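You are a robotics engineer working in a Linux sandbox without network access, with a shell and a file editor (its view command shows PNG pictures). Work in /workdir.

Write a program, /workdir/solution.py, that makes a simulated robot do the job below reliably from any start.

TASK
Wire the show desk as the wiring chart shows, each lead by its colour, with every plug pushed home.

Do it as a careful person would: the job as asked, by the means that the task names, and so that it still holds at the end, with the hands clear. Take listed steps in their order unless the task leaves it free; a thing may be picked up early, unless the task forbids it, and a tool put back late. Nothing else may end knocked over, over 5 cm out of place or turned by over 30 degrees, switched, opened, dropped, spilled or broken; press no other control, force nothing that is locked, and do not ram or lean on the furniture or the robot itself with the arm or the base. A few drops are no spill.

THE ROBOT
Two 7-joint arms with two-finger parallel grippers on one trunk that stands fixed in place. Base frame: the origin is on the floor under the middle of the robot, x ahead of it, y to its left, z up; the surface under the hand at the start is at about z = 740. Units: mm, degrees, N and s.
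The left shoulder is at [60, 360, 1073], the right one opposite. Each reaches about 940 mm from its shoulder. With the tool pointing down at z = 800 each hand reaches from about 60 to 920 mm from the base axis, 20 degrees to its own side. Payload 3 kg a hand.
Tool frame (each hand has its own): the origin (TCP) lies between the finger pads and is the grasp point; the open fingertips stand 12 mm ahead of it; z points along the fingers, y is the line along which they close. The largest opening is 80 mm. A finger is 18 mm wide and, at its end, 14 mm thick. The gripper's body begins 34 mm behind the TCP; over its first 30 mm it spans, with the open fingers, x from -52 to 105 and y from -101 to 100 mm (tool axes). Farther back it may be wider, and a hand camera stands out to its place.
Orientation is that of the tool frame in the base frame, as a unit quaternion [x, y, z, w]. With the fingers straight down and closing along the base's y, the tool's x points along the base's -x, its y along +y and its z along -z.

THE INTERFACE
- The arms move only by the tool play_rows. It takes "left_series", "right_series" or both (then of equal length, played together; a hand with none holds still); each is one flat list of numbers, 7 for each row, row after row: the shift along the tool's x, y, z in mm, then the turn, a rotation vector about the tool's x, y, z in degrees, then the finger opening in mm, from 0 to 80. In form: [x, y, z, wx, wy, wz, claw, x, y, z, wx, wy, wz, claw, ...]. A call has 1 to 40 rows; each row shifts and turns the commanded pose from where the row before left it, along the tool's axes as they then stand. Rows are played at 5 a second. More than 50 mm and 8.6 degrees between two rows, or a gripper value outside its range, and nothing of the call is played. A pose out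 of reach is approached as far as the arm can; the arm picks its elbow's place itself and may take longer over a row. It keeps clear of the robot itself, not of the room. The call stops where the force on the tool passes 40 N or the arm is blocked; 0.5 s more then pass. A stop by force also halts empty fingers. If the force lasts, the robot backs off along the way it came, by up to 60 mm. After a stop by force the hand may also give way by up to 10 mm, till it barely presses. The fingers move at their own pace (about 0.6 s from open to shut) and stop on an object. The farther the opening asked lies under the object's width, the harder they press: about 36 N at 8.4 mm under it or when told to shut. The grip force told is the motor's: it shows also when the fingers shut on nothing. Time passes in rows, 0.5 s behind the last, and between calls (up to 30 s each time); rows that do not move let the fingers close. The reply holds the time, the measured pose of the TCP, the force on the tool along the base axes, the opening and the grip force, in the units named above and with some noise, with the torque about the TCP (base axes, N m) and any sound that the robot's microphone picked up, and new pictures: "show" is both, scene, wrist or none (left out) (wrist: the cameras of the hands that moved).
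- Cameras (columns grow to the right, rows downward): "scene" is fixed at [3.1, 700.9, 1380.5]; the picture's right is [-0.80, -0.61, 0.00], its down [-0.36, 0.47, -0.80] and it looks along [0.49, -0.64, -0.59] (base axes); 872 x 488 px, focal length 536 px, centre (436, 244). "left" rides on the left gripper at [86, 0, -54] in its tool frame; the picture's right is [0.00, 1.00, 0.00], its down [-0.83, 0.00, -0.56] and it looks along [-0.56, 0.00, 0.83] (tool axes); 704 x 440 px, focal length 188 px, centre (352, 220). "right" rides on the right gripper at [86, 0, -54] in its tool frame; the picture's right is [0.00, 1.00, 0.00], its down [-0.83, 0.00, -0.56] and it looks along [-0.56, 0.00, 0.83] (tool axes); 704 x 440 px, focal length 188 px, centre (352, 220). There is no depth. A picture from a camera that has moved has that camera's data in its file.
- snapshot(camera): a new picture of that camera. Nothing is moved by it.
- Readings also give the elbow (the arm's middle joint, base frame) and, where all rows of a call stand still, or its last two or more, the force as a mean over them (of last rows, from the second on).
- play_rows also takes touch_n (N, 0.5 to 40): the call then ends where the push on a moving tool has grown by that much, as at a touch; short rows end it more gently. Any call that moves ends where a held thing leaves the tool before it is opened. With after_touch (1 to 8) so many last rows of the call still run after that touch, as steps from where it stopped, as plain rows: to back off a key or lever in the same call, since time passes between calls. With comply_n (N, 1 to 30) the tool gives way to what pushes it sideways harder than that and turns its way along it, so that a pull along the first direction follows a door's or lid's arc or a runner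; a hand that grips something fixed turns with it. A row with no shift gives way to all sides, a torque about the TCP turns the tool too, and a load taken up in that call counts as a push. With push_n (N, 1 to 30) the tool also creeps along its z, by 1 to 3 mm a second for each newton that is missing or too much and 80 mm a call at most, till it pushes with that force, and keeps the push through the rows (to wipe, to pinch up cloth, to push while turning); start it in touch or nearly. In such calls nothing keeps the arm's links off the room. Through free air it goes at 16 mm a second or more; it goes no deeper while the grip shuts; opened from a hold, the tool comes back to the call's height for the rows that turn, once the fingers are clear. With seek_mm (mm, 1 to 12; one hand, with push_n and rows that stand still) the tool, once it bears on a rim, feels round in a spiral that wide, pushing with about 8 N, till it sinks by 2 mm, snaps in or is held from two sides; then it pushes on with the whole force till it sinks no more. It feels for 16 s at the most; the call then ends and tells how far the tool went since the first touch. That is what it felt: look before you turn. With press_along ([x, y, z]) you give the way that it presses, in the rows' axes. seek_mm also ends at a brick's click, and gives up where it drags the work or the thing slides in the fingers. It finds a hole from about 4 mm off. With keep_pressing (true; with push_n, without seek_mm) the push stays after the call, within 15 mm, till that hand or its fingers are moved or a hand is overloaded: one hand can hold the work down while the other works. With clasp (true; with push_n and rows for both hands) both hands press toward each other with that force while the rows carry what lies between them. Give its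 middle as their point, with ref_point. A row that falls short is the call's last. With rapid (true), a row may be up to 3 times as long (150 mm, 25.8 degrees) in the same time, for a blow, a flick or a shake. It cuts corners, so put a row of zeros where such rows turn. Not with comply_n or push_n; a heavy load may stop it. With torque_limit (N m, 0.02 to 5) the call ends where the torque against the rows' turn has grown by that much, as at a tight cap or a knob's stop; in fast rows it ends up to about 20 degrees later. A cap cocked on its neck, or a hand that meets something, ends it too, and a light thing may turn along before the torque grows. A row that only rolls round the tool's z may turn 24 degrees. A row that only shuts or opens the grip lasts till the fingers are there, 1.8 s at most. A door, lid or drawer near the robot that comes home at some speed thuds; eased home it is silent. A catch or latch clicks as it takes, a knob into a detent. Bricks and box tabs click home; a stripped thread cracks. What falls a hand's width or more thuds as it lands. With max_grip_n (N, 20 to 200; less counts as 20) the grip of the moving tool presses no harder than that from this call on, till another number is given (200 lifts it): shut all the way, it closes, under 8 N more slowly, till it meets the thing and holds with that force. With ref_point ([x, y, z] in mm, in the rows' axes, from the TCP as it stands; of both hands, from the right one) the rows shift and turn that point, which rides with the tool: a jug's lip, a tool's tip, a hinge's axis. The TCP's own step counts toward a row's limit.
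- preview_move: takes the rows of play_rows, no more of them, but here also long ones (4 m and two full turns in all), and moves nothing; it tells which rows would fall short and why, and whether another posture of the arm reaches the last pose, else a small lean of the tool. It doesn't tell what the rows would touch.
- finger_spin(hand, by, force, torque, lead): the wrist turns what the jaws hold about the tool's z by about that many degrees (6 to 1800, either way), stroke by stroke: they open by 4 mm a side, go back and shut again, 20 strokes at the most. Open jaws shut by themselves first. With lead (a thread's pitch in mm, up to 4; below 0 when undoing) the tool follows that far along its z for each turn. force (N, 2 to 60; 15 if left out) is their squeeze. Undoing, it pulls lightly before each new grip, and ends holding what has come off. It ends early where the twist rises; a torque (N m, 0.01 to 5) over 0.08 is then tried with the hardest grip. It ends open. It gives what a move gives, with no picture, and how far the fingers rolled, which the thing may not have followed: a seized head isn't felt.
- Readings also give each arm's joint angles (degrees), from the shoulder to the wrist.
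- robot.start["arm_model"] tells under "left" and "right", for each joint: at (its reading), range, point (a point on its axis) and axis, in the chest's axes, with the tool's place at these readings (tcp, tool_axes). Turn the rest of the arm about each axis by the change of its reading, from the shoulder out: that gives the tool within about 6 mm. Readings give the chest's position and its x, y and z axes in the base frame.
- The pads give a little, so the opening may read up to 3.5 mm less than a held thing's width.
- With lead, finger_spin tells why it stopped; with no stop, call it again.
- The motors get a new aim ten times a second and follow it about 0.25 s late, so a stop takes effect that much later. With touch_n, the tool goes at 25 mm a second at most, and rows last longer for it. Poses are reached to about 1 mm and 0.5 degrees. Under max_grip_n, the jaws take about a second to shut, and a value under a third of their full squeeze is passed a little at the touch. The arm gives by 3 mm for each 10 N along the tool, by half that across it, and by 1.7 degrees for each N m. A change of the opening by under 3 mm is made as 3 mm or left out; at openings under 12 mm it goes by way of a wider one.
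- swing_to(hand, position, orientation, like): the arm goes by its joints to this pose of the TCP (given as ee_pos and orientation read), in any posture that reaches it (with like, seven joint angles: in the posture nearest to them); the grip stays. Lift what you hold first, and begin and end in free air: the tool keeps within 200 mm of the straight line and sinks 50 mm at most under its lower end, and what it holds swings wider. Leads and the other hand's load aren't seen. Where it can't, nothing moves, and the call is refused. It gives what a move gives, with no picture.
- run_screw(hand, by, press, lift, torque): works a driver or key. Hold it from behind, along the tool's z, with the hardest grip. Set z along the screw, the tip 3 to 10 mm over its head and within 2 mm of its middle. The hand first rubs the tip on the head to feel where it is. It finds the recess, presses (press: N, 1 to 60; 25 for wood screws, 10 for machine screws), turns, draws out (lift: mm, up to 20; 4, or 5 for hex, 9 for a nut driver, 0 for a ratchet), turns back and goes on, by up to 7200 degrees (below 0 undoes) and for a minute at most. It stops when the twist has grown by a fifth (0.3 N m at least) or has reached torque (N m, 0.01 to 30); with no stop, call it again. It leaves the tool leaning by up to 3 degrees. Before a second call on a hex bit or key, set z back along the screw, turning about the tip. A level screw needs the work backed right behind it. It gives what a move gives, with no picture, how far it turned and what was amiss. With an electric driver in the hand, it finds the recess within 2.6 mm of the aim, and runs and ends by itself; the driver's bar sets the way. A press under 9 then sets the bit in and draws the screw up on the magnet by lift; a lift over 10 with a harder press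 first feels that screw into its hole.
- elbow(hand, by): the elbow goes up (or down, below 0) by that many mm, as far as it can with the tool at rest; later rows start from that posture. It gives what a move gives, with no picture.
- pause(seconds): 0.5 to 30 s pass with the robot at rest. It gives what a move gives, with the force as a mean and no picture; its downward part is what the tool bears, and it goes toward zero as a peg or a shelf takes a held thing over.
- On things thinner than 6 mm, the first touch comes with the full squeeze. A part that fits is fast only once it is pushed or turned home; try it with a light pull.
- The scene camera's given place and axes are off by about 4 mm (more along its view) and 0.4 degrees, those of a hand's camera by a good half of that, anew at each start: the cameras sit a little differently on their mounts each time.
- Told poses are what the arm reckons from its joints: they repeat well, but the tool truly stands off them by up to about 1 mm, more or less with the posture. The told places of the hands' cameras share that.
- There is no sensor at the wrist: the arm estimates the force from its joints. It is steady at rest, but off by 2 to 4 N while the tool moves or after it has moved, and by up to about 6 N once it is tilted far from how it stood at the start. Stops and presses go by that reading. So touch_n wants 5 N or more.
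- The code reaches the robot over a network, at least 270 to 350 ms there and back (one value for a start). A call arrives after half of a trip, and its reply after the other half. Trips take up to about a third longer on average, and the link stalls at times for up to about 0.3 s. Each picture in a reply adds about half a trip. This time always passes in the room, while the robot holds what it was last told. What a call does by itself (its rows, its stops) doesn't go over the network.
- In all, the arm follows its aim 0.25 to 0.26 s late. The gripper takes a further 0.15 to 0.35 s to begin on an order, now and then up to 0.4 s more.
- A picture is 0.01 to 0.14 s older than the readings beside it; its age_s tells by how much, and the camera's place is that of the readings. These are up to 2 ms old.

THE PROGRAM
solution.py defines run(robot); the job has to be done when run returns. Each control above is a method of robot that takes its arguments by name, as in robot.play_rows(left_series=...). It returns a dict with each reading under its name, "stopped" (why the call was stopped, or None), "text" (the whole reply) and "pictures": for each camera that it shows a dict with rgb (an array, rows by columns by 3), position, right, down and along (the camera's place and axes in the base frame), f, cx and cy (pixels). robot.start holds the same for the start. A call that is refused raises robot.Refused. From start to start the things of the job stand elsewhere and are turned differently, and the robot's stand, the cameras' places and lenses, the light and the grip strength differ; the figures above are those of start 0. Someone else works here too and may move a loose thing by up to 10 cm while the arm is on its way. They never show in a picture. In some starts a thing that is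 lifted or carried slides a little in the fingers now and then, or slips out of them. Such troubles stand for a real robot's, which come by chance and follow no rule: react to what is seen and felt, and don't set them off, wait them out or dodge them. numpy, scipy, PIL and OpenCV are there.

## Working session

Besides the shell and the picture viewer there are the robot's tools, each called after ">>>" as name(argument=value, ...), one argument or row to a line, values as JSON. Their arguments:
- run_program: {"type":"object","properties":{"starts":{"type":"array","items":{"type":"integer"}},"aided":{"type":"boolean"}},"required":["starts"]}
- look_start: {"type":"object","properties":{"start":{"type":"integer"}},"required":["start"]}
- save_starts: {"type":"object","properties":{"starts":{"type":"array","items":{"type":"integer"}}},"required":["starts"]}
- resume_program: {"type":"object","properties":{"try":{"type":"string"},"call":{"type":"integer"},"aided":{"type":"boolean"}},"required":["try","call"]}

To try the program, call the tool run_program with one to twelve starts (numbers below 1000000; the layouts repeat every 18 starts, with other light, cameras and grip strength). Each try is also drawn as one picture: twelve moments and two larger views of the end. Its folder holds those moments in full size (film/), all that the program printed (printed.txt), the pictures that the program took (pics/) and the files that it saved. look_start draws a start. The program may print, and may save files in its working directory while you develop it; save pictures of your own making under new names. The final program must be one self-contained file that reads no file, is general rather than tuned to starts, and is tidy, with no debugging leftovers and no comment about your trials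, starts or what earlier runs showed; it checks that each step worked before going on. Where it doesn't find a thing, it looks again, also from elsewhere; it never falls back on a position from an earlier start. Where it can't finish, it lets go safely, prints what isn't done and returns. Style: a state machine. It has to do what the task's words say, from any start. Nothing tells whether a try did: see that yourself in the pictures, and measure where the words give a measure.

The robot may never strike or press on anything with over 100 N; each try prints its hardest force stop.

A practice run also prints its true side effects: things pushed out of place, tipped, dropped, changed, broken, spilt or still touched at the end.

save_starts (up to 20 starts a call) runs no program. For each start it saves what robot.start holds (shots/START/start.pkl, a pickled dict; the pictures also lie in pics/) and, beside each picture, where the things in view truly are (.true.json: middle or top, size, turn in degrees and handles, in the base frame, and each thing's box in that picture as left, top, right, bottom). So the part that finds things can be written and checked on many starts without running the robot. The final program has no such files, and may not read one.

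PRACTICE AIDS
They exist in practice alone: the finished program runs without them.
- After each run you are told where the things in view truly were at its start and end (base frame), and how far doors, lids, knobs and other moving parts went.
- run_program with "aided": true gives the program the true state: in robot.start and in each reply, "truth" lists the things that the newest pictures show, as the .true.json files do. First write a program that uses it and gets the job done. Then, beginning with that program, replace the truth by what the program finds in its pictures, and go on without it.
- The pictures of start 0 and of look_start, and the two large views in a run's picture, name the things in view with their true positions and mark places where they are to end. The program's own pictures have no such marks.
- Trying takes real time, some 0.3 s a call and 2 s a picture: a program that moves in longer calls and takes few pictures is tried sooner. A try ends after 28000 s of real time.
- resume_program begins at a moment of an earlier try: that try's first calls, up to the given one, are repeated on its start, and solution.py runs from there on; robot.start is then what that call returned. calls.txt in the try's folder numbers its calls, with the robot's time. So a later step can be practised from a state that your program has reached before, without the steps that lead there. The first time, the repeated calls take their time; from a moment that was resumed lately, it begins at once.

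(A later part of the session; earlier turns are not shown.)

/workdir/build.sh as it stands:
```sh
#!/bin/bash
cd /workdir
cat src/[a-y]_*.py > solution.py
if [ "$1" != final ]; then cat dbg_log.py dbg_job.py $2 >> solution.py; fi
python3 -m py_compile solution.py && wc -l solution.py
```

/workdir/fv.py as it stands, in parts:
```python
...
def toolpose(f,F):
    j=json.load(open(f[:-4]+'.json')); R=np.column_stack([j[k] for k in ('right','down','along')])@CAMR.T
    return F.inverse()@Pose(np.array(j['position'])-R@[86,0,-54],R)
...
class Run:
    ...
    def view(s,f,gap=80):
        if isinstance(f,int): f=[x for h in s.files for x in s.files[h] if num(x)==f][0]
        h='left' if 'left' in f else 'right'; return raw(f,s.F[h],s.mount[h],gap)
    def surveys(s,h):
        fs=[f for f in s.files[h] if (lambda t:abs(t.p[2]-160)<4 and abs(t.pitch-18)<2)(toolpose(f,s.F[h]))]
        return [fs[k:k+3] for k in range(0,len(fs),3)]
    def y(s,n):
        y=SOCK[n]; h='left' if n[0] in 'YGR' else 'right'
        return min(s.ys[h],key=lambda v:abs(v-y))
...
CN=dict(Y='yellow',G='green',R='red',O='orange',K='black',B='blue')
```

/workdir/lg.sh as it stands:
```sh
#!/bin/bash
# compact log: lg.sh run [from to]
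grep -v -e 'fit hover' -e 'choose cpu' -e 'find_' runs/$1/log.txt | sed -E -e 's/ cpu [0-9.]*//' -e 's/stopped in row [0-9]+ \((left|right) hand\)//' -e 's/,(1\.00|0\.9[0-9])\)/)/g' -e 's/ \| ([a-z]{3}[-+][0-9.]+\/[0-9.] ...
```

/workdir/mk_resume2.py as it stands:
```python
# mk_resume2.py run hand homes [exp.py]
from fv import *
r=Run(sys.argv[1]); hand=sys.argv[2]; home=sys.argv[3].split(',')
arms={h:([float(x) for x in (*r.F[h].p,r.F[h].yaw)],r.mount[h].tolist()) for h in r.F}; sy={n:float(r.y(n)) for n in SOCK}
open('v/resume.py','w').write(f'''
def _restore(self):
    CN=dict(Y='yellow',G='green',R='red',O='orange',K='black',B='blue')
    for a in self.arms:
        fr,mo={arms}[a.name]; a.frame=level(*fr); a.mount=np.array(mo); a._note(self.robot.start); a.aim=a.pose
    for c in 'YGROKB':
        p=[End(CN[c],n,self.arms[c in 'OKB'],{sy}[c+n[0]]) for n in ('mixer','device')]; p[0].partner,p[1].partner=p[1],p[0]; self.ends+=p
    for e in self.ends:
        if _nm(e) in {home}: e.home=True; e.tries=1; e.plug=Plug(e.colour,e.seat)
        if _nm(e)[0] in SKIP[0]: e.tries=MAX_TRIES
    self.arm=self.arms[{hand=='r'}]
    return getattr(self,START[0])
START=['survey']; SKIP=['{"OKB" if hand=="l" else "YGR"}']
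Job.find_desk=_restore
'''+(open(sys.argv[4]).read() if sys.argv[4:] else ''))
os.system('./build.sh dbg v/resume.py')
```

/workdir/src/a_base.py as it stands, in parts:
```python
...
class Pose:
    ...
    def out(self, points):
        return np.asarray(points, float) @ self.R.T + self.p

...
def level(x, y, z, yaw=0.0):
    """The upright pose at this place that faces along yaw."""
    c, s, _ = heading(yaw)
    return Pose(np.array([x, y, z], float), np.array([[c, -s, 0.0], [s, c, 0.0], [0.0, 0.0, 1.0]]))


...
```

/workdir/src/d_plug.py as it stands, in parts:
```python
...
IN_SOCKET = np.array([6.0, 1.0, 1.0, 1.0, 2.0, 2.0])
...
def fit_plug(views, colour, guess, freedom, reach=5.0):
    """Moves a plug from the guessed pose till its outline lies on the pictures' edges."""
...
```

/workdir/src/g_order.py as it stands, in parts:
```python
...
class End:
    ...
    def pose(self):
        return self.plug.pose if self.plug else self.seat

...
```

View /workdir/v/a.png

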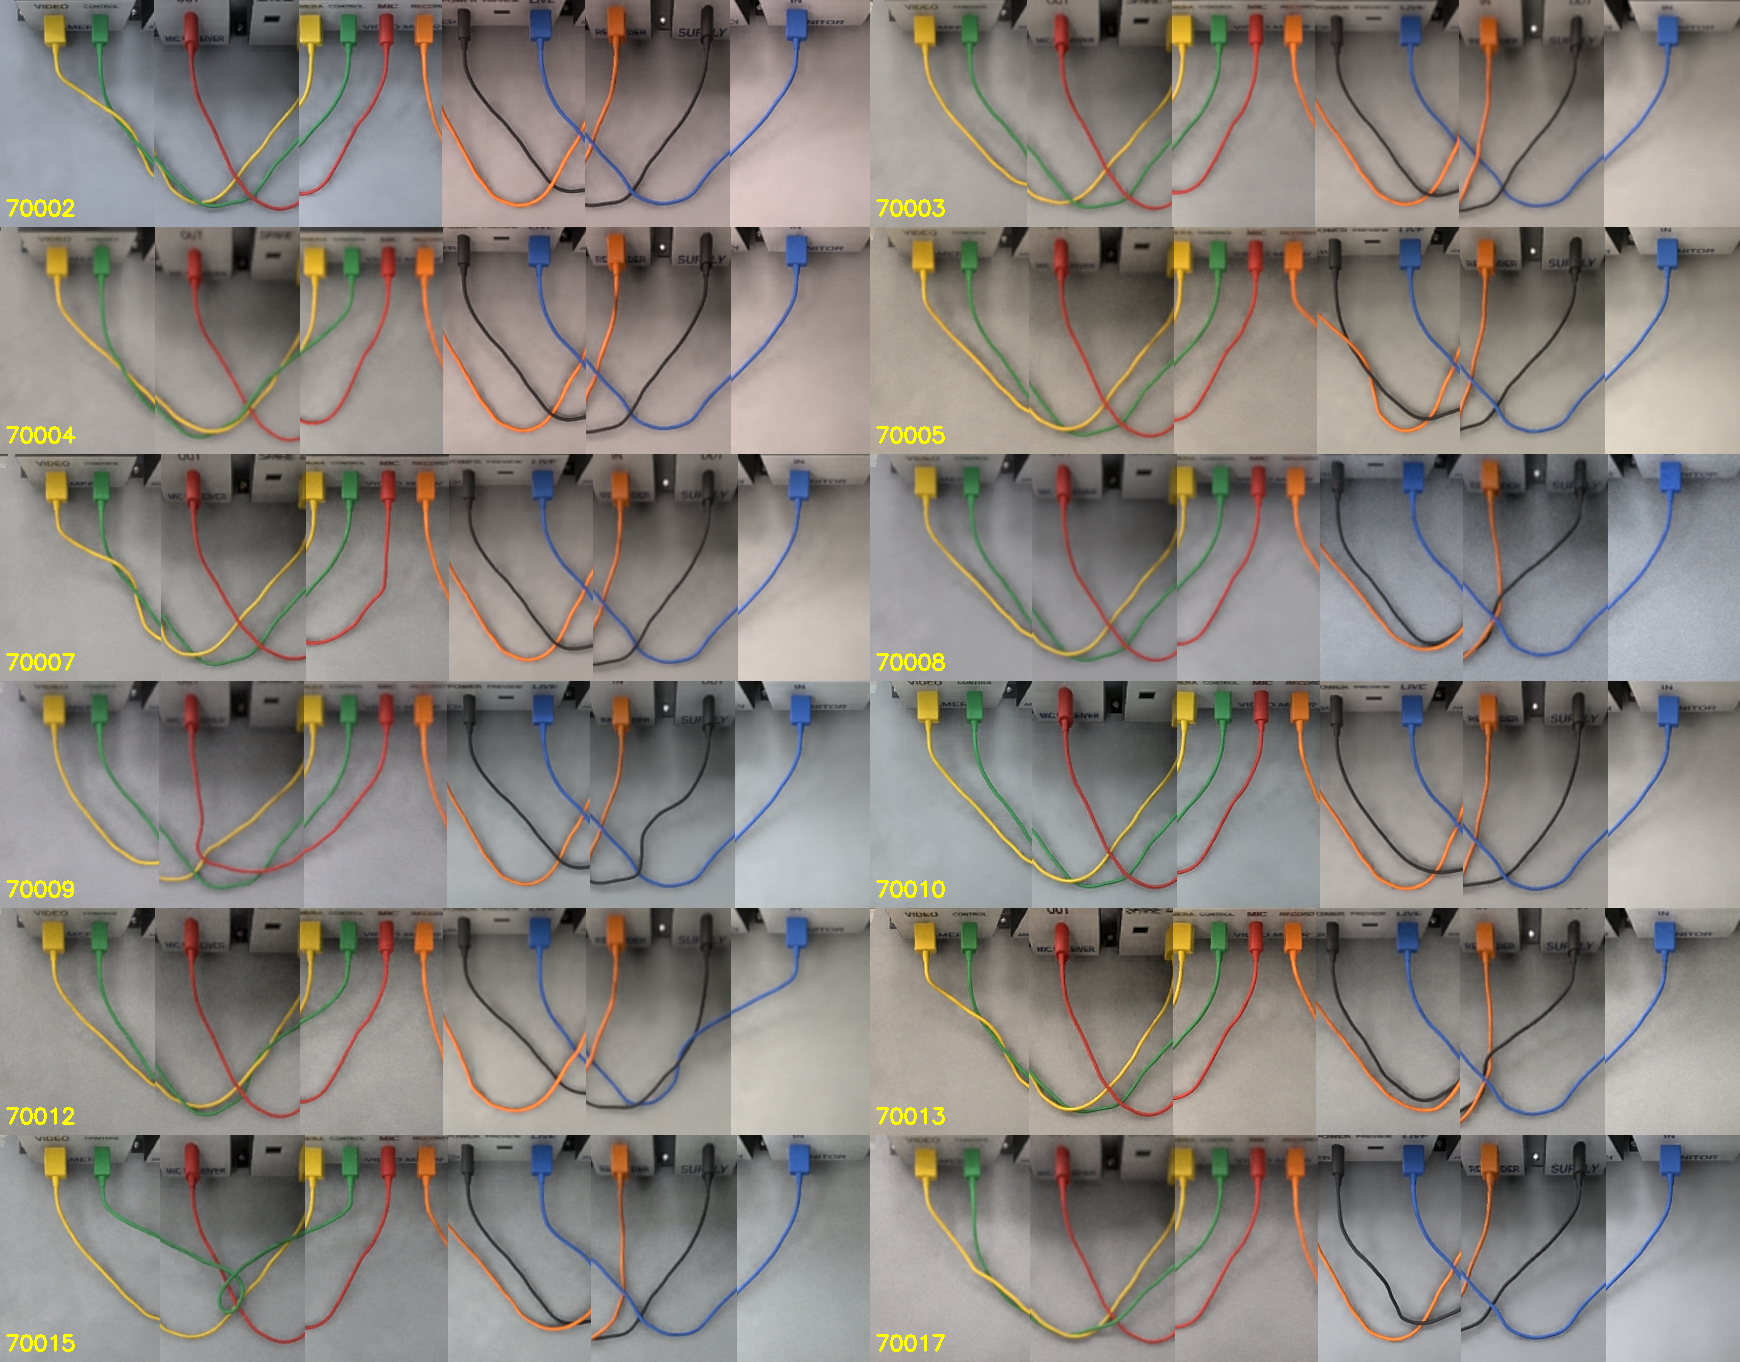

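```bash
cd /workdir && cut -d' ' -f4- runs/055_start70015/calls.txt | sort | uniq -c; cat fv.py; cat t_seq.py; cat t_end.py | head -40
```

```text
    265 play_rows
     98 swing_to
"""views of a final-build run, with frames and mounts recomputed as the program does"""
from dev import *
def raw(f,F,mount=np.zeros(6),gap=80):
    j=json.load(open(f[:-4]+'.json')); j['rgb']=np.array(Image.open(f).convert('RGB'))
    R=np.column_stack([j[k] for k in ('right','down','along')])@CAMR.T
    v=View(j,F,F.inverse()@Pose(np.array(j['position'])-R@[86,0,-54],R),gap,mount); v.file=f; v.j=j; return v
def toolpose(f,F):
    j=json.load(open(f[:-4]+'.json')); R=np.column_stack([j[k] for k in ('right','down','along')])@CAMR.T
    return F.inverse()@Pose(np.array(j['position'])-R@[86,0,-54],R)
num=lambda f:int(os.path.basename(f).split('_')[0])
class Run:
    def __init__(s,name):
        s.d=d='/workdir/runs/'+name
        s.files={h:sorted(glob.glob(f'{d}/pics/*_{h}.png'),key=num) for h in ('left','right')}
        c=d+'/frames.pkl'
        if os.path.exists(c): r=pickle.load(open(c,'rb'))
        else:
            F0=level(0,0,740); V=[raw(s.files[h][0],F0) for h in s.files]
            F=F0@(find_row(V) or find_row(V+[raw(s.files[h][1],F0) for h in s.files])); r={}
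            for h,fs in s.files.items():
                V=[raw(f,F) for f in fs[:12] if abs(toolpose(f,F).pitch+22)<1.5]
                m,o,ys=measure_sockets(V); G=F@o; r[h]=([*G.p,G.yaw],m,ys)
            pickle.dump(r,open(c,'wb'))
        s.F={h:level(*r[h][0]) for h in r}; s.mount={h:r[h][1] for h in r}; s.ys={h:r[h][2] for h in r}
    def view(s,f,gap=80):
        if isinstance(f,int): f=[x for h in s.files for x in s.files[h] if num(x)==f][0]
        h='left' if 'left' in f else 'right'; return raw(f,s.F[h],s.mount[h],gap)
    def surveys(s,h):
        fs=[f for f in s.files[h] if (lambda t:abs(t.p[2]-160)<4 and abs(t.pitch-18)<2)(toolpose(f,s.F[h]))]
        return [fs[k:k+3] for k in range(0,len(fs),3)]
    def y(s,n):
        y=SOCK[n]; h='left' if n[0] in 'YGR' else 'right'
        return min(s.ys[h],key=lambda v:abs(v-y))
SOCK=dict(Yd=392,Gd=347,Rd=256,Ym=136,Gm=98,Rm=60,Om=22,Km=-16,Bm=-92,Od=-169,Kd=-259,Bd=-349)
CN=dict(Y='yellow',G='green',R='red',O='orange',K='black',B='blue')
from fv import *
r=Run(sys.argv[1]); lo,hi=int(sys.argv[2]),int(sys.argv[3]); out=[]
for f in sorted(r.files['left']+r.files['right'],key=num):
    if not lo<=num(f)<=hi: continue
    h='left' if 'left' in f else 'right'; t=toolpose(f,r.F[h])
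    if abs(t.p[2]-160)<4: out.append(h[0].upper()); continue
    out.append(f' {num(f)}{"c" if abs(t.pitch-25)<2 else "h"}({t.p[0]:.0f},{t.p[1]:.0f},{t.p[2]:.0f},y{facing(t):.0f},t{-t.pitch:.0f}) ')
print(''.join(out))
# top views of the last survey of each arm
from t_plan import *
ims=[]
for arg in sys.argv[2:]:
    run,h=arg.split(':'); V=run_views(run); log=open(f'runs/{run}/log.txt').read()
    i=[int(x) for x in re.findall(r'survey v(\d+) ',log) if V[int(x)]['hand'][0]==h][-1]
    im,f=ortho([mview(m) for m in V[i:i+3]],Area(1 if h=='l' else -1),s=float(sys.argv[1])); im=im[:int(im.shape[0]*.8)].copy(); cv2.putText(im,arg,(3,12),0,.45,(255,0,255),1); ims.append(im)
sheet(ims,'v/a.png',2,rot=False)
```

```bash
cd /workdir && cat src/g_order.py | sed -n 1,80p; grep -l 'tip_over tcp' runs/*/log.txt | tr '\n' ' '; cat dbg_log.py dbg_job.py | head -90
```

```text
# ---------------------------------------------------------------------------------- the order

@dataclass(eq=False)
class End:
    """A socket that the chart wants filled, and the plug that is meant for it."""
    colour: str
    name: str
    arm: 'Arm'
    y: float
    plug: Plug = None               # as last seen
    partner: 'End' = None
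    home: bool = False
    leeway: float = 1.6             # how far out of its socket the pictures may show a plug that is home
    tries: int = 0
    doubted: bool = False           # the last close look didn't bear the survey out
    missed: bool = False            # the last grasp failed
    tippings: int = 0               # how often its plug, lying on its edge, has been pushed over
    stretches: int = 0              # and how often its cord has been drawn out to turn it
    tugged: np.ndarray = field(default_factory=NOTHING.copy)    # where its cord has been taken
    pushed_to: dict = field(default_factory=dict)   # its plug's pose after the last push, as seen from each vantage

    @property
    def seat(self):
        """The pose of a plug that is home."""
        return level(-BODY / 2, self.y, SOCKET_HEIGHT)

    @property
    def pose(self):
        return self.plug.pose if self.plug else self.seat

    @property
    def in_socket(self):
        return self.plug is not None and np.linalg.norm(self.pose.p - self.seat.p) < 12 and abs(self.pose.pitch) < 18

    @property
    def nearly_home(self):
        return self.in_socket and self.seat.p[0] - self.pose.p[0] < 4

    def has_shifted(self, vantage):
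        """Whether the plug stands out of its socket or askew, or has moved since it was first seen from here."""
        first = self.pushed_to.setdefault(vantage, self.pose)
        return any(pose.p[0] - self.pose.p[0] > depth or abs(pose.yaw - self.pose.yaw) > angle
                   for pose, depth, angle in ((self.seat, self.leeway, 3.2 * self.leeway), (first, 0.7, 2.8)))

    def dragged(self):
        """The likely pose of this end's plug once its partner has gone home first."""
        side = np.sign(self.partner.y - self.y)
        forward, sideways, _ = self.partner.seat.p - self.partner.pose.p
        push = forward * np.clip(0.25 - side * sideways / 300, 0.03, 0.7)
        swing = np.clip(0.2 * side * sideways + 0.4 * max(forward - 70, 0), 0, 60)
        return level(*self.pose.p + [push, -0.6 * side * push, 0], self.pose.yaw - side * swing)


class Planner:
    """Weighs the orders in which the loose plugs could go in by how many get covered or dragged on the way."""

    def __init__(self, ends, loose, cords):
        self.ends, self.loose, self.cords = ends, loose, cords
        self.around = {end: cords[end.arm].around(end.plug) for end in loose}
        self.grasps = {end: plan_grasp(end.arm, end.plug, np.vstack(list(self.around[end].values())), self.solids(end))
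                       if end.plug.match else None for end in loose}

    def solids(self, end):
        """The points of all plugs but this end's, with the first stretch of cord of those in sockets."""
        others = [other for other in self.ends if other.plug and other is not end]
        stub = box(-BODY / 2 - BOOT - np.arange(4, 21, 4), [-3, 3], [0])
        return np.vstack([NOTHING, *(other.plug.top() for other in others),
                          *(other.pose.out(stub) for other in others if other.in_socket)])

    def bend(self, end, poses):
        """The y of a lead's bend once its ends are at these poses."""
        pair = (end, end.partner)
        points = self.cords[end.arm].points[end.colour]
        if all(poses[e].p[2] == SOCKET_HEIGHT or e.home for e in pair) or not len(points):
            return np.mean([poses[e].p[1] for e in pair])
        far = sum(np.linalg.norm(points - e.pose.p, axis=1) for e in pair)
        y = points[np.abs(far - min(far.max(), CORD_LENGTH + 30)).argmin(), 1]
        for e in pair:
            forward, sideways, _ = poses[e].p - e.pose.p
runs/014_start13/log.txt runs/021_start55/log.txt runs/022_start55/log.txt runs/023_start55/log.txt runs/024_start55/log.txt runs/025_start55/log.txt runs/026_start55/log.txt runs/027_start55/log.txt runs/032_start113/log.txt runs/032_start121/log.txt runs/033_start121/log.txt runs/034_start121/log.txt runs/035_start55/log.txt runs/036_start121/log.txt runs/037_start121/log.txt runs/038_start55/log.txt 
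import json as _json, sys as _sys, time as _time
_view0=Arm.view
TAG=['']
def _view(self):
    v=_view0(self)
    cam=self.frame@v.told
    with open('views.jsonl','a') as f:
        f.write(_json.dumps(dict(hand=self.name,tag=TAG[0],t=self.reply['time_s'],cam=cam.p.tolist(),along=cam.R[:,2].tolist(),p=v.tool.p.tolist(),R=v.tool.R.tolist(),gap=v.gap,mount=list(map(float,self.mount)),
            frame=[*self.frame.p.tolist(),self.frame.yaw],truth=[t for t in self.reply.get('truth',[]) if 'plug' in t['name']]))+'\n')
    NV[0]+=1
    return v
NV=[0]; NC=[0]
Arm.view=_view

def _log(*a):
    with open('log.txt','a') as f: f.write(' '.join(str(x) for x in a)+'\n')
np.set_printoptions(precision=1,suppress=True,linewidth=200)
_play0=Arm._arrive
def _play(self,reply,end):
    ok=_play0(self,reply,end)
    extra=[l for l in self.reply['text'].split('\n') if l.startswith(('heard','the ','stopped')) ]
    extra=[e.replace('the commanded pose is now the measured one','').replace('tool went since the first touch','').replace('it sank and bears again, or is held from two sides','sank')[:130] for e in extra]
    if extra: _log('     !',self.reply['time_s'],self.pose.p,'F',self.reply[self.name+'_force'],'gap',self.gap,extra)
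    elif self.off_by(end)[0]>3 or self.off_by(end)[1]>2: _log('     ! short',self.reply['time_s'],self.pose.p,np.array(self.off_by(end)))
    return ok
Arm._arrive=_play
_note0=Arm._note
def _note(self,reply):
    _note0(self,reply)
    with open('joints.txt','a') as f: f.write(f"{reply['time_s']} {self.name[0]} {TAG[0].split(' ')[0]} {np.array(reply[self.name+'_ee_pos']).round()} t{-self.pose.pitch:.0f} y{facing(self.pose):.0f} q {np.array(reply[self.name+'_joint angles']).round()} e {np.array(reply[self.name+'_elbow']).round()}\n".replace('. ',' ').replace('.]',']'))
Arm._note=_note
_fit0=fit_plug
def fit_plug(views,colour,guess,freedom,*a,**k):
    r=_fit0(views,colour,guess,freedom,*a,**k)
    d=guess.inverse()@r.pose
    if freedom is IN_HAND or freedom is UNDER_HAND:
        _log('     fit','hand' if freedom is IN_HAND else 'hover',d.p,Rotation.from_matrix(d.R).as_rotvec(degrees=True),'m %.2f'%r.match,'v',NV[0]-1)
    if freedom is IN_SOCKET: SEAT.append(f'{colour[:3]}{d.p[0]:+.1f}/{r.match:.2f}/{body_share(views,r):.2f}')
    return r
SEAT=[]
def _nm(e): return ('K' if e.colour=='black' else e.colour[0].upper())+e.name[0]
def _run(self):
    state=self.find_desk; n=0
    while state:
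        name=state.__name__; TAG[0]=name+(' '+_nm(self.end) if self.end else ''); t0=_time.process_time()
        state=state(); a=self.arm; n+=1
        s=f"{a.reply['time_s'] if a else 0} {name}"
        if name=='find_chart': s+=f' {self.chart}'
        if name=='find_sockets': s+=' '+' '.join(f'{x.frame.p} {x.frame.yaw:.2f} {x.mount}' for x in self.arms)+' '+' '.join(f'{_nm(e)}{e.y:.1f}' for e in self.ends)
        if name=='survey':
            s+=f' v{NV[0]-3} '+' '.join(f'{_nm(e)}'+('=' if e.home else f'({e.plug.pose.p[0]:.0f},{e.plug.pose.p[1]:.0f},{e.plug.pose.p[2]:.1f},{e.plug.pose.yaw:.0f},{e.plug.match:.2f})' if e.plug else '?') for e in self.ends if e.arm is a)+' | '+' '.join(SEAT); SEAT.clear()
        if name=='choose' and state in (self.pick,self.tug):
            g=self.grasp; P=self.planner
            s+=f' {_nm(self.end)} try{self.end.tries}'
            if g: s+=f' at {g.tool.p} yaw {wrap(facing(g.tool)):.0f} tilt {-g.tool.pitch:.0f} gap {g.gap:.0f} cost {g.cost:.2f}'+(f' TUG to {g.path[-1].p}' if g.on_cord else ' RETREAT' if g.path else '')+(' UNDER' if P.under_a_cord(self.end) else '')
            s+=' | '+' '.join(f'{_nm(e)}:'+(f'{x.cost:.1f}' if x else 'X') for e,x in P.grasps.items() if not x or x.cost>0)
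        if name in ('pick','push','tug','lay_down','tip_over','square_up','stretch'): s+=f' tcp {a.pose.p} yaw {facing(a.pose):.1f} tilt {-a.pose.pitch:.1f} gap {a.gap}'
        if name=='push': s+=f' standoff {self.standoff():.1f}'
        if name in ('survey','choose'): s+=f' cpu {_time.process_time()-t0:.1f}'
        if not (name in('lift','carry','line_up','let_go') and state.__name__ in ('carry','line_up','push','survey')): _log(s,'->',state.__name__ if state else None)
        if n>330: break
    left=[_nm(e) for e in self.ends if not e.home]
    _log('END',left); print('left:',left)
Job.run=_run
```

```bash
cd /workdir && cat > t_final.py <<'E'
from fv import *
from multiprocessing import Pool
def one(d):
    r=Run(os.path.basename(d)); out=[]
    for h,names in (('left',['Ym','Gm','Gd']),('right',['Om','Bm','Bd'])):
        V=[r.view(f) for f in r.surveys(h)[-1]]
        for n in names:
            seat=level(-14,r.y(n),32); p=fit_plug(V,CN[n[0]],seat,IN_SOCKET)
            out.append(f'{n} {p.pose.p[0]+14:+.1f}/{p.pose.yaw:+.0f}/{p.match:.2f}')
    hov=car=0
    for h in r.files:
        for f in r.files[h]:
            t=toolpose(f,r.F[h])
            if t.p[2]<100:
                if abs(t.pitch-25)<2 and abs(t.p[2]-80)<3: car+=1
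                else: hov+=1
    return d[5:]+'  '+'  '.join(out)+f'  hover {hov} carry {car}'
if __name__=='__main__':
    with Pool(4) as p:
        for s in p.map(one,sorted(glob.glob(f'runs/{sys.argv[1]}_*'))): print(s)
E
python3 t_final.py 055; python3 t_final.py 051; for s in 70015 70017 70007; do python3 t_seq.py 055_start$s 30 999; done
```

```text
055_start70002  Ym -0.3/-0/0.99  Gm -0.3/-1/1.00  Gd +0.1/+0/1.00  Om +0.4/-0/0.97  Bm +0.0/+1/1.00  Bd +0.2/-0/1.00  hover 14 carry 12
055_start70003  Ym -0.1/-0/0.99  Gm -0.2/-2/1.00  Gd -0.1/+1/1.00  Om -0.3/+0/0.97  Bm +0.0/-0/1.00  Bd +0.1/-0/0.98  hover 12 carry 12
055_start70004  Ym -0.1/-1/0.99  Gm +0.1/-2/1.00  Gd +0.2/+1/0.98  Om -0.3/-1/1.00  Bm -0.3/+0/1.00  Bd +0.2/-0/0.99  hover 12 carry 12
055_start70005  Ym -0.1/-1/0.99  Gm -0.0/-1/1.00  Gd +0.3/+1/1.00  Om +0.2/-0/1.00  Bm +0.0/+0/1.00  Bd +0.2/+0/1.00  hover 12 carry 12
055_start70007  Ym +0.2/-1/0.99  Gm +0.1/-2/1.00  Gd +0.8/+1/1.00  Om -0.3/+1/0.99  Bm -0.2/+0/1.00  Bd -0.4/-3/0.99  hover 12 carry 12
055_start70008  Ym -0.0/-0/0.99  Gm -0.1/-3/1.00  Gd +0.0/+1/1.00  Om -0.8/+1/0.97  Bm -0.5/+0/1.00  Bd +0.2/-1/0.97  hover 13 carry 13
055_start70009  Ym -0.1/-0/1.00  Gm -0.4/-3/1.00  Gd +0.1/+1/1.00  Om -0.1/+0/1.00  Bm -0.1/+1/1.00  Bd -0.1/-1/1.00  hover 13 carry 13
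055_start70010  Ym +0.1/-2/0.99  Gm +0.5/-1/1.00  Gd +0.4/+1/1.00  Om -0.5/+0/0.98  Bm -0.3/+0/1.00  Bd +0.6/-2/1.00  hover 12 carry 12
055_start70012  Ym +0.2/-1/1.00  Gm +0.3/-2/1.00  Gd +0.0/+0/1.00  Om -0.8/-1/0.98  Bm -0.5/-0/1.00  Bd +0.4/+0/0.97  hover 13 carry 12
055_start70013  Ym -0.3/-2/0.99  Gm -0.2/-2/1.00  Gd +0.6/+0/1.00  Om -0.1/+1/0.95  Bm +0.3/+0/1.00  Bd +0.6/-0/1.00  hover 16 carry 14
055_start70015  Ym -0.6/-1/1.00  Gm -0.7/-1/1.00  Gd +0.4/+1/1.00  Om -0.2/-0/1.00  Bm -0.4/-0/1.00  Bd -0.0/-0/0.99  hover 12 carry 12
055_start70017  Ym -0.3/-1/0.99  Gm -0.1/-1/1.00  Gd -0.3/+3/1.00  Om -0.5/-0/1.00  Bm -0.4/-0/1.00  Bd +0.2/-0/1.00  hover 16 carry 14
051_start60001  Ym -0.4/-1/1.00  Gm -0.1/-1/1.00  Gd +0.0/+1/1.00  Om -0.2/-1/0.98  Bm +0.0/+0/1.00  Bd +0.5/+0/0.99  hover 12 carry 12
051_start60003  Ym +0.0/-1/0.98  Gm +0.1/-1/1.00  Gd +0.5/+0/1.00  Om -0.7/+0/0.97  Bm -0.3/+1/1.00  Bd +0.6/-1/0.99  hover 12 carry 12
051_start60004  Ym -0.2/-1/1.00  Gm -0.1/-2/1.00  Gd +0.4/+1/1.00  Om +0.2/+1/0.99  Bm +0.3/-0/1.00  Bd +0.3/-1/0.94  hover 13 carry 14
051_start60005  Ym -0.9/-3/0.98  Gm -0.5/-3/1.00  Gd +0.3/+1/1.00  Om -0.1/-2/1.00  Bm +0.0/-0/1.00  Bd +0.2/+0/1.00  hover 13 carry 12
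051_start60006  Ym -0.7/-0/1.00  Gm -0.5/-2/1.00  Gd -0.1/+1/1.00  Om +0.3/-0/0.99  Bm +0.2/-0/1.00  Bd +0.4/-0/0.99  hover 13 carry 12
051_start60007  Ym +0.0/-1/0.99  Gm -0.0/-3/1.00  Gd -6.6/+7/0.50  Om -0.2/-0/1.00  Bm -0.2/+0/1.00  Bd +0.1/-0/1.00  hover 12 carry 12
051_start60008  Ym +0.1/-1/0.99  Gm -0.0/-2/1.00  Gd +0.4/+2/1.00  Om -0.1/+0/1.00  Bm -0.1/+0/1.00  Bd +0.5/-1/1.00  hover 12 carry 12
051_start60010  Ym -0.4/-2/1.00  Gm -0.1/-1/1.00  Gd +0.7/+0/1.00  Om -1.0/-0/1.00  Bm -0.9/+1/1.00  Bd +0.7/-0/1.00  hover 12 carry 12
051_start60011  Ym +0.1/-1/1.00  Gm +0.2/-3/1.00  Gd -0.5/+3/1.00  Om -0.8/+0/0.98  Bm -0.5/+1/1.00  Bd +0.8/-0/1.00  hover 16 carry 12
051_start60014  Ym -0.1/-1/0.99  Gm +0.2/-1/1.00  Gd +0.1/+1/0.99  Om +0.3/-0/0.99  Bm +0.4/-0/0.98  Bd +0.6/-0/0.98  hover 12 carry 12
051_start60016  Ym -0.2/+0/0.99  Gm -0.2/-2/1.00  Gd +0.4/+1/1.00  Om +0.8/+0/0.96  Bm +0.2/+2/1.00  Bd +0.6/-0/1.00  hover 12 carry 12
051_start60017  Ym +0.1/-2/0.99  Gm +0.1/-3/1.00  Gd +0.2/+1/1.00  Om +0.2/-1/1.00  Bm +0.3/+0/1.00  Bd +0.2/-1/1.00  hover 29 carry 12
 30h(-90,-60,107,y-28,t22)  33h(-90,-180,107,y28,t22)  35h(-100,-267,107,y12,t22)  38h(-102,-329,107,y-6,t22)  40h(-94,-267,107,y-24,t22) RRRLLL 63h(-94,245,64,y-19,t7)  68c(-111,391,81,y-0,t-25) LLL 88h(-109,189,64,y-42,t8)  93c(-110,134,81,y-0,t-25) LLL 113h(-95,117,64,y-8,t8)  117c(-110,254,81,y-0,t-25) LLL 137h(-99,64,64,y-45,t7)  142c(-111,58,81,y-0,t-25) LLL 160h(-137,358,64,y3,t6)  167c(-111,345,81,y-0,t-25) LLL 187h(-109,410,64,y79,t7)  195c(-110,96,81,y-0,t-25) LLLRRR 220h(-92,-65,65,y-21,t8)  224c(-109,-260,81,y0,t-25) RRR 243h(-69,-20,64,y31,t12)  247c(-109,-16,81,y-0,t-25) RRR 265h(-90,-132,65,y21,t7)  271c(-108,23,81,y0,t-25) RRR 288h(-41,-199,65,y3,t7)  293c(-109,-170,81,y0,t-25) RRRRRR 331h(-185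,-294,65,y-44,t8)  335c(-108,-350,81,y-0,t-25) RRRRRRRRR 388h(-179,-231,65,y31,t10)  392c(-109,-91,82,y0,t-25) RRRLLL
 30h(-101,-20,107,y-0,t22)  32h(-89,-60,106,y-28,t22)  35h(-90,-179,107,y28,t22)  37h(-99,-267,107,y12,t22)  40h(-101,-329,107,y-6,t22)  43h(-93,-268,107,y-24,t22) RRRLLL 64h(-87,120,64,y1,t8)  70c(-110,256,81,y0,t-25) LLL 90h(-82,69,64,y-39,t7)  95c(-110,60,81,y0,t-25) LLL 115h(-141,292,64,y-9,t6)  119c(-111,98,81,y0,t-25) LLL 138h(-125,341,63,y58,t6)  143c(-111,347,80,y0,t-25) LLLRRR 169h(-104,-155,65,y2,t7)  173c(-108,20,82,y-0,t-25) RRR 191h(-98,-209,65,y-45,t9)  196c(-109,-171,80,y-0,t-25) RRRLLL 221h(-99,167,64,y10,t9)  227c(-110,136,82,y-0,t-25) LLLLLLRRR 267h(-78,-93,65,y-20,t7)  273c(-108,-261,82,y-0,t-25) RRRLLLLLL 314h(-18,99,69,y-4,t6)  320h(-17,98,38,y-0,t5) LLLLLL 349h(-235,241,64,y61,t8)  353c(-110,393,81,y0,t-25) LLLRRR 379h(-26,-32,65,y5,t12)  384c(-109,-18,81,y0,t-25)  391h(-11,-18,43,y2,t12)  396c(-109,-17,81,y0,t-25) RRRRRRRRRRRRRRR 469h(-125,-168,65,y-37,t8)  474c(-108,-18,81,y0,t-25) RRR 491h(-187,-241,65,y22,t8)  495c(-108,-93,81,y0,t-25) RRR 513h(-153,-292,65,y-58,t8)  517c(-109,-351,81,y-0,t-25) RRRLLL
 30h(-97,-61,106,y-28,t22)  33h(-97,-179,106,y28,t22)  35h(-108,-267,106,y12,t22)  38h(-110,-329,107,y-6,t22)  40h(-101,-267,106,y-24,t22) RRRLLL 63h(-51,354,63,y-1,t8)  68c(-111,99,81,y-0,t-25) LLLLLL 108h(-101,335,63,y48,t6)  112c(-111,349,81,y0,t-25) LLL 131h(-158,232,63,y19,t8)  138c(-111,393,81,y0,t-25) LLLLLL 175h(-184,229,62,y-85,t17)  181c(-111,138,81,y-0,t-25) LLL 201h(-165,174,63,y-121,t4)  208c(-111,257,82,y-0,t-25) LLLLLLRRR 248h(-98,-121,65,y-18,t7)  253c(-110,23,81,y-0,t-25) RRR 270h(-115,-176,65,y-44,t11)  274c(-110,-169,81,y-0,t-25) RRR 293h(-68,-340,65,y-7,t8)  297c(-110,-350,81,y-0,t-25) RRR 314h(-60,-282,64,y-7,t8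)  318c(-110,-92,81,y-0,t-25) RRR 336h(-118,-54,65,y-19,t7)  342c(-109,-260,81,y-0,t-25) RRRRRRRRR 380h(-124,-88,65,y47,t7)  385c(-110,-17,81,y0,t-25) RRRLLLLLLLLLLLL 463h(-225,328,63,y-109,t10)  467c(-112,61,81,y-0,t-25) LLLRRR
```

View /workdir/runs/055_start70015/film.png

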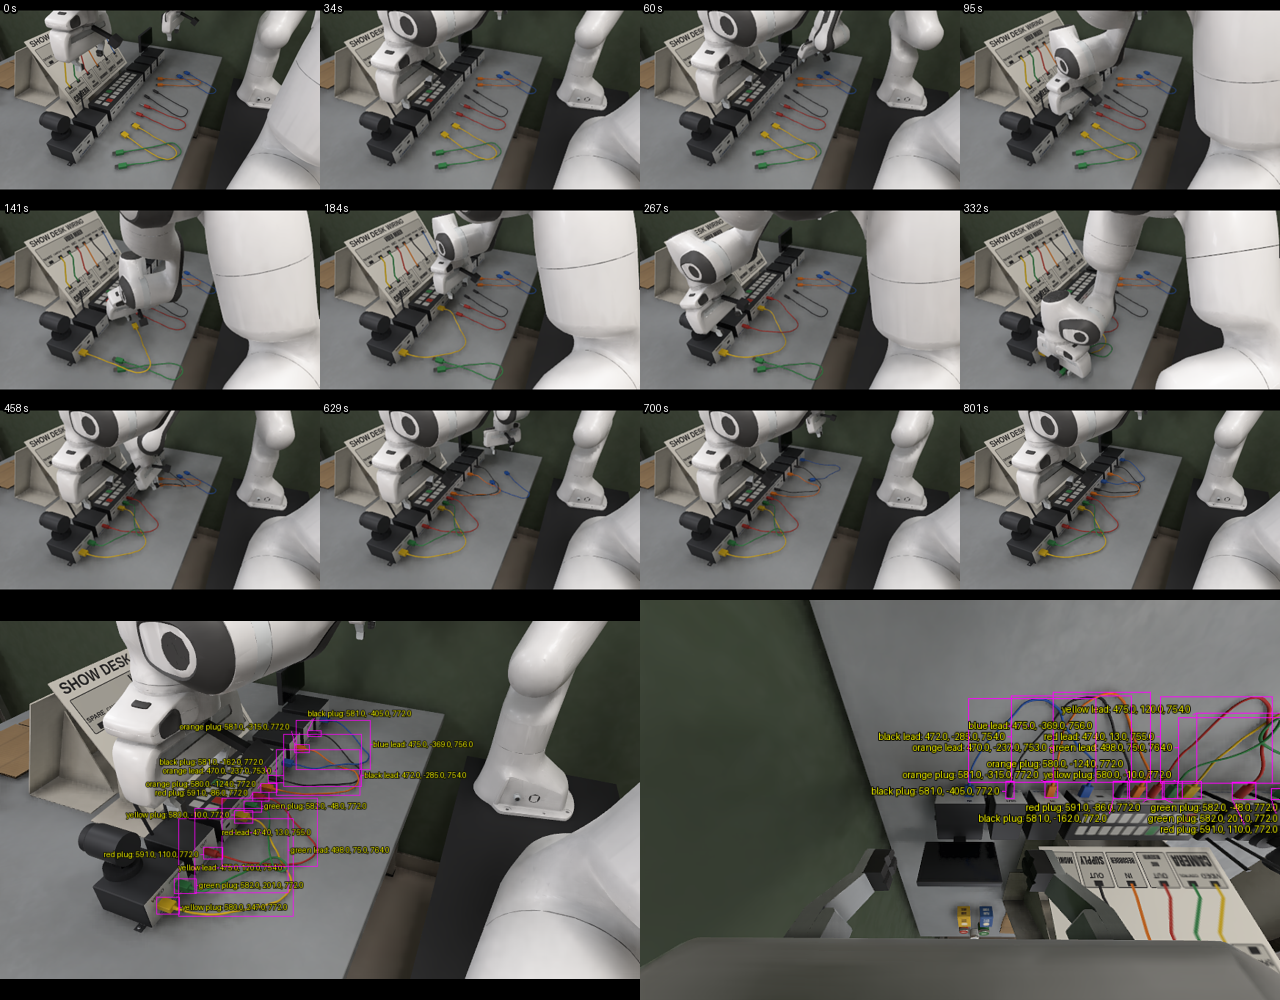

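```bash
cd /workdir && sed -n 140,160p runs/055_start70015/calls.txt | tr '\n' ';'; python3 mk_resume2.py 055_start70015 l Ym,Yd,Rm,Rd
```

```text
140 301.5 s play_rows;141 303.6 s play_rows;142 305.0 s play_rows;143 306.9 s swing_to;144 308.7 s play_rows;145 311.0 s swing_to;146 313.0 s play_rows;147 315.3 s swing_to;148 316.5 s play_rows;149 319.6 s play_rows;150 323.2 s swing_to;151 327.5 s swing_to;152 329.4 s play_rows;153 332.5 s play_rows;154 334.1 s play_rows;155 335.9 s play_rows;156 350.4 s play_rows;157 352.4 s play_rows;158 354.5 s play_rows;159 356.6 s play_rows;160 358.9 s play_rows;1707 solution.py
```

>>> resume_program(
  try="055_start70015",
  call=134,
)

```text
start 70015: the program ran to its end; ended at 450 s after 68 calls; force stops 0; side effects: none; picture: runs/056_start70015/film.png
truly, at the start (base frame, mm): yellow lead middle [374.0, 105.0, 744.0]; yellow plug middle [503.0, 102.0, 746.0], turned -109.0 degrees; yellow plug middle [485.0, 43.0, 746.0], turned -103.0 degrees; green lead middle [356.0, 136.0, 745.0]; green plug middle [441.0, 231.0, 747.0], turned -57.0 degrees; green plug middle [479.0, 186.0, 747.0], turned -56.0 degrees; red lead middle [383.0, -40.0, 743.0]; red plug middle [513.0, -28.0, 747.0], turned -98.0 degrees; red plug middle [505.0, -88.0, 747.0], turned -98.0 degrees; orange lead middle [401.0, -348.0, 744.0]; orange plug middle [506.0, -276.0, 745.0], turned -68.0 degrees; orange plug middle [529.0, -331.0, 745.0], turned -68.0 degrees; black lead middle [400.0, -137.0, 743.0]; black plug middle [527.0, -156.0, 746.0], turned -112.0 degrees; black plug middle [505.0, -212.0, 746.0], turned -112.0 degrees; blue lead middle [313.0, -361.0, 743.0]
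truly, at the end (base frame, mm): yellow lead middle [475.0, 121.0, 753.0]; yellow plug middle [580.0, 247.0, 772.0], turned -90.0 degrees; yellow plug middle [580.0, -10.0, 772.0], turned -91.0 degrees; green lead middle [498.0, 75.0, 763.0]; green plug middle [582.0, -48.0, 772.0], turned 90.0 degrees; green plug middle [582.0, 201.0, 772.0], turned 90.0 degrees; red lead middle [474.0, 13.0, 754.0]; red plug middle [591.0, 110.0, 772.0], turned -90.0 degrees; red plug middle [591.0, -86.0, 772.0], turned -90.0 degrees; orange lead middle [401.0, -348.0, 744.0]; orange plug middle [506.0, -276.0, 745.0], turned -68.0 degrees; orange plug middle [529.0, -331.0, 745.0], turned -68.0 degrees; black lead middle [400.0, -137.0, 743.0]; black plug middle [527.0, -156.0, 746.0], turned -112.0 degrees; black plug middle [505.0, -212.0, 746.0], turned -112.0 degrees; blue lead middle [313.0, -361.0, 743.0]
left: ['Om', 'Od', 'Km', 'Kd', 'Bm', 'Bd']
```

```bash
cd /workdir && ./lg.sh 056_start70015 | grep -v 'fit hand' | head -30; ./build.sh final; cmp solution.py runs/055_start70015/solution.py && echo "final == tested"; python3 -m pyflakes solution.py 2>&1 | head; grep -n -E "open\(|truth|pickle|np\.load|imwrite|print\(" solution.py; cat src/c_desk.py src/e_cords.py | grep -n -E '#|"""' 
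```

```text
288.9 _restore -> survey
300.6 survey v0 Ym= Yd= Gm(-114,406,5.5,51) Gd(-95,349,9.2,7) Rm= Rd=
316.1 survey v3 Om(-88,-130,6.2,22) Od(-65,-185,6.1,22) Km(-67,-10,7.1,-22) Kd(-90,-66,7.0,-21) Bm(-157,-246,6.4,-24) Bd(-183,-297,5.5,-26)
305.0 choose Gd try1 at [-95.1 348.9 19.3] yaw 7 tilt 15 gap 22 cost 0.80 UNDER | Gd:0.8
331.2 pick tcp [-94.7 349.9 19.6] yaw 6.7 tilt 14.9 gap 15.1
 ! 347.6 [-16.2 344.8 44.5] F [-0.5, -1.3, 1.3] gap 15.1 ['the left : [9.8, 0.0, 0.6]', 'heard: snap', ': sank; ']
 ! short 348.9 [-15.9 344.6 44.5] [10.9 1. ]
 ! short 349.9 [-15.9 344.7 44.3] [9.1 0.4]
349.9 push tcp [-15.9 344.7 44.3] yaw -0.2 tilt 14.0 gap 15.1 standoff 1.1
 ! short 353.4 [-13.9 345.5 92.5] [3.3 0.5]
365.5 survey v8 Ym= Yd= Gm(-103,414,6.2,76) Gd= Rm= Rd=
365.5 choose Gm try1 at [-104.2 410.7 14.9] yaw 64 tilt 6 gap 29 cost 0.20 UNDER | Gm:0.2
382.1 pick tcp [-105.2 411. 15.5] yaw 64.0 tilt 6.0 gap 15.4
 ! 411.9 [-18.3 95.9 40. ] F [0.1, -1.2, -0.7] gap 15.2 ['the left : [9.1, -0.2, 0.8]', 'heard: snap', ': sank; ']
 ! short 413.1 [-18.1 95.7 40.1] [10.3 0.7]
 ! short 414.2 [-18.2 95.9 40.1] [9.4 0.7]
414.2 push tcp [-18.2 95.9 40.1] yaw 0.0 tilt 5.8 gap 15.2 standoff 0.4
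 ! short 417.6 [-16.7 98.4 92.2] [3.7 0.5]
429.2 survey v13 Ym= Yd= Gm= Gd= Rm= Rd=
443.4 survey v16 Om(-88,-130,6.7,22) Od(-66,-185,6.5,22) Km(-67,-10,7.3,-21,0.89) Kd(-90,-66,7.2,-22) Bm(-157,-246,6.7,-24) Bd(-183,-296,5.7,-26)
450.0 finish -> None
END ['Om', 'Od', 'Km', 'Kd', 'Bm', 'Bd']
1628 solution.py
final == tested
python3.13: No module named pyflakes
1277:                print(f'A move was refused: {refusal}')
1280:            print('Not done: no lead is plugged in.')
1283:                print(f'Not done: the {end.colour} plug is not home in the {end.name}.')
1302:            print('The devices were not found.')
1313:        print('The chart could not be read.')
1334:        print('The sockets were not found.')
2:# ---------------------------------------------------------------------------------- the devices
5:    """The desk frame, from the long edge between the devices' dark tops and their light fronts.
8:    """
37:    """The pixels at the middles of the dark sockets that this view shows on the light panels."""
66:    """Fits one camera's mount error and the line of sockets to views from several sides.
69:    """
98:    """For each colour, the number of its port on the mixer and on the devices, from the left.
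101:    """
122:    """The number of the port at which each colour's line ends, along one row of the chart's ports."""
144:# ---------------------------------------------------------------------------------- the cords
147:    """The part of the table before the devices that one arm looks after, as a grid."""
158:        """The (column, row) places of these points in the grid."""
162:        """For each cell, the sum of the values of the points in it and next to it."""
174:    """The pixels of this colour; for black, thin dark lines too."""
183:    """One bit for each colour that the view shows at a point, and the top bit where it can't see."""
192:    """Those of the points at which the views agree best on this colour, along each line of sight."""
208:    """Where each lead lies or hangs, as a map of its colour's cells and their heights."""
227:        """Follows the cord from this plug's boot; returns poses 5 mm apart that face along it."""
231:        """The score and the poses of the likeliest run of this plug's cord, apart from the poses taken.
234:        """
256:        """Whether the right one of these two plugs is on the left leg of their lead."""
263:        return max(options)[1] > 1000       # mm^2 that the lead encloses, counted anticlockwise
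266:        """A guess at the plug at the other end of this one's cord; None if little of the cord shows."""
273:        """Shadows look black, too: puts the cord that runs from these plugs in place of the black points."""
284:        """For each colour, its points without this plug itself and the first stretch of its cord."""
292:        # Its own cord doesn't show on the plug, but where it comes up to both sides it lies across it.
299:    """The likely run of a cord between two plug poses: a V with its bend at this y.
302:    """
```

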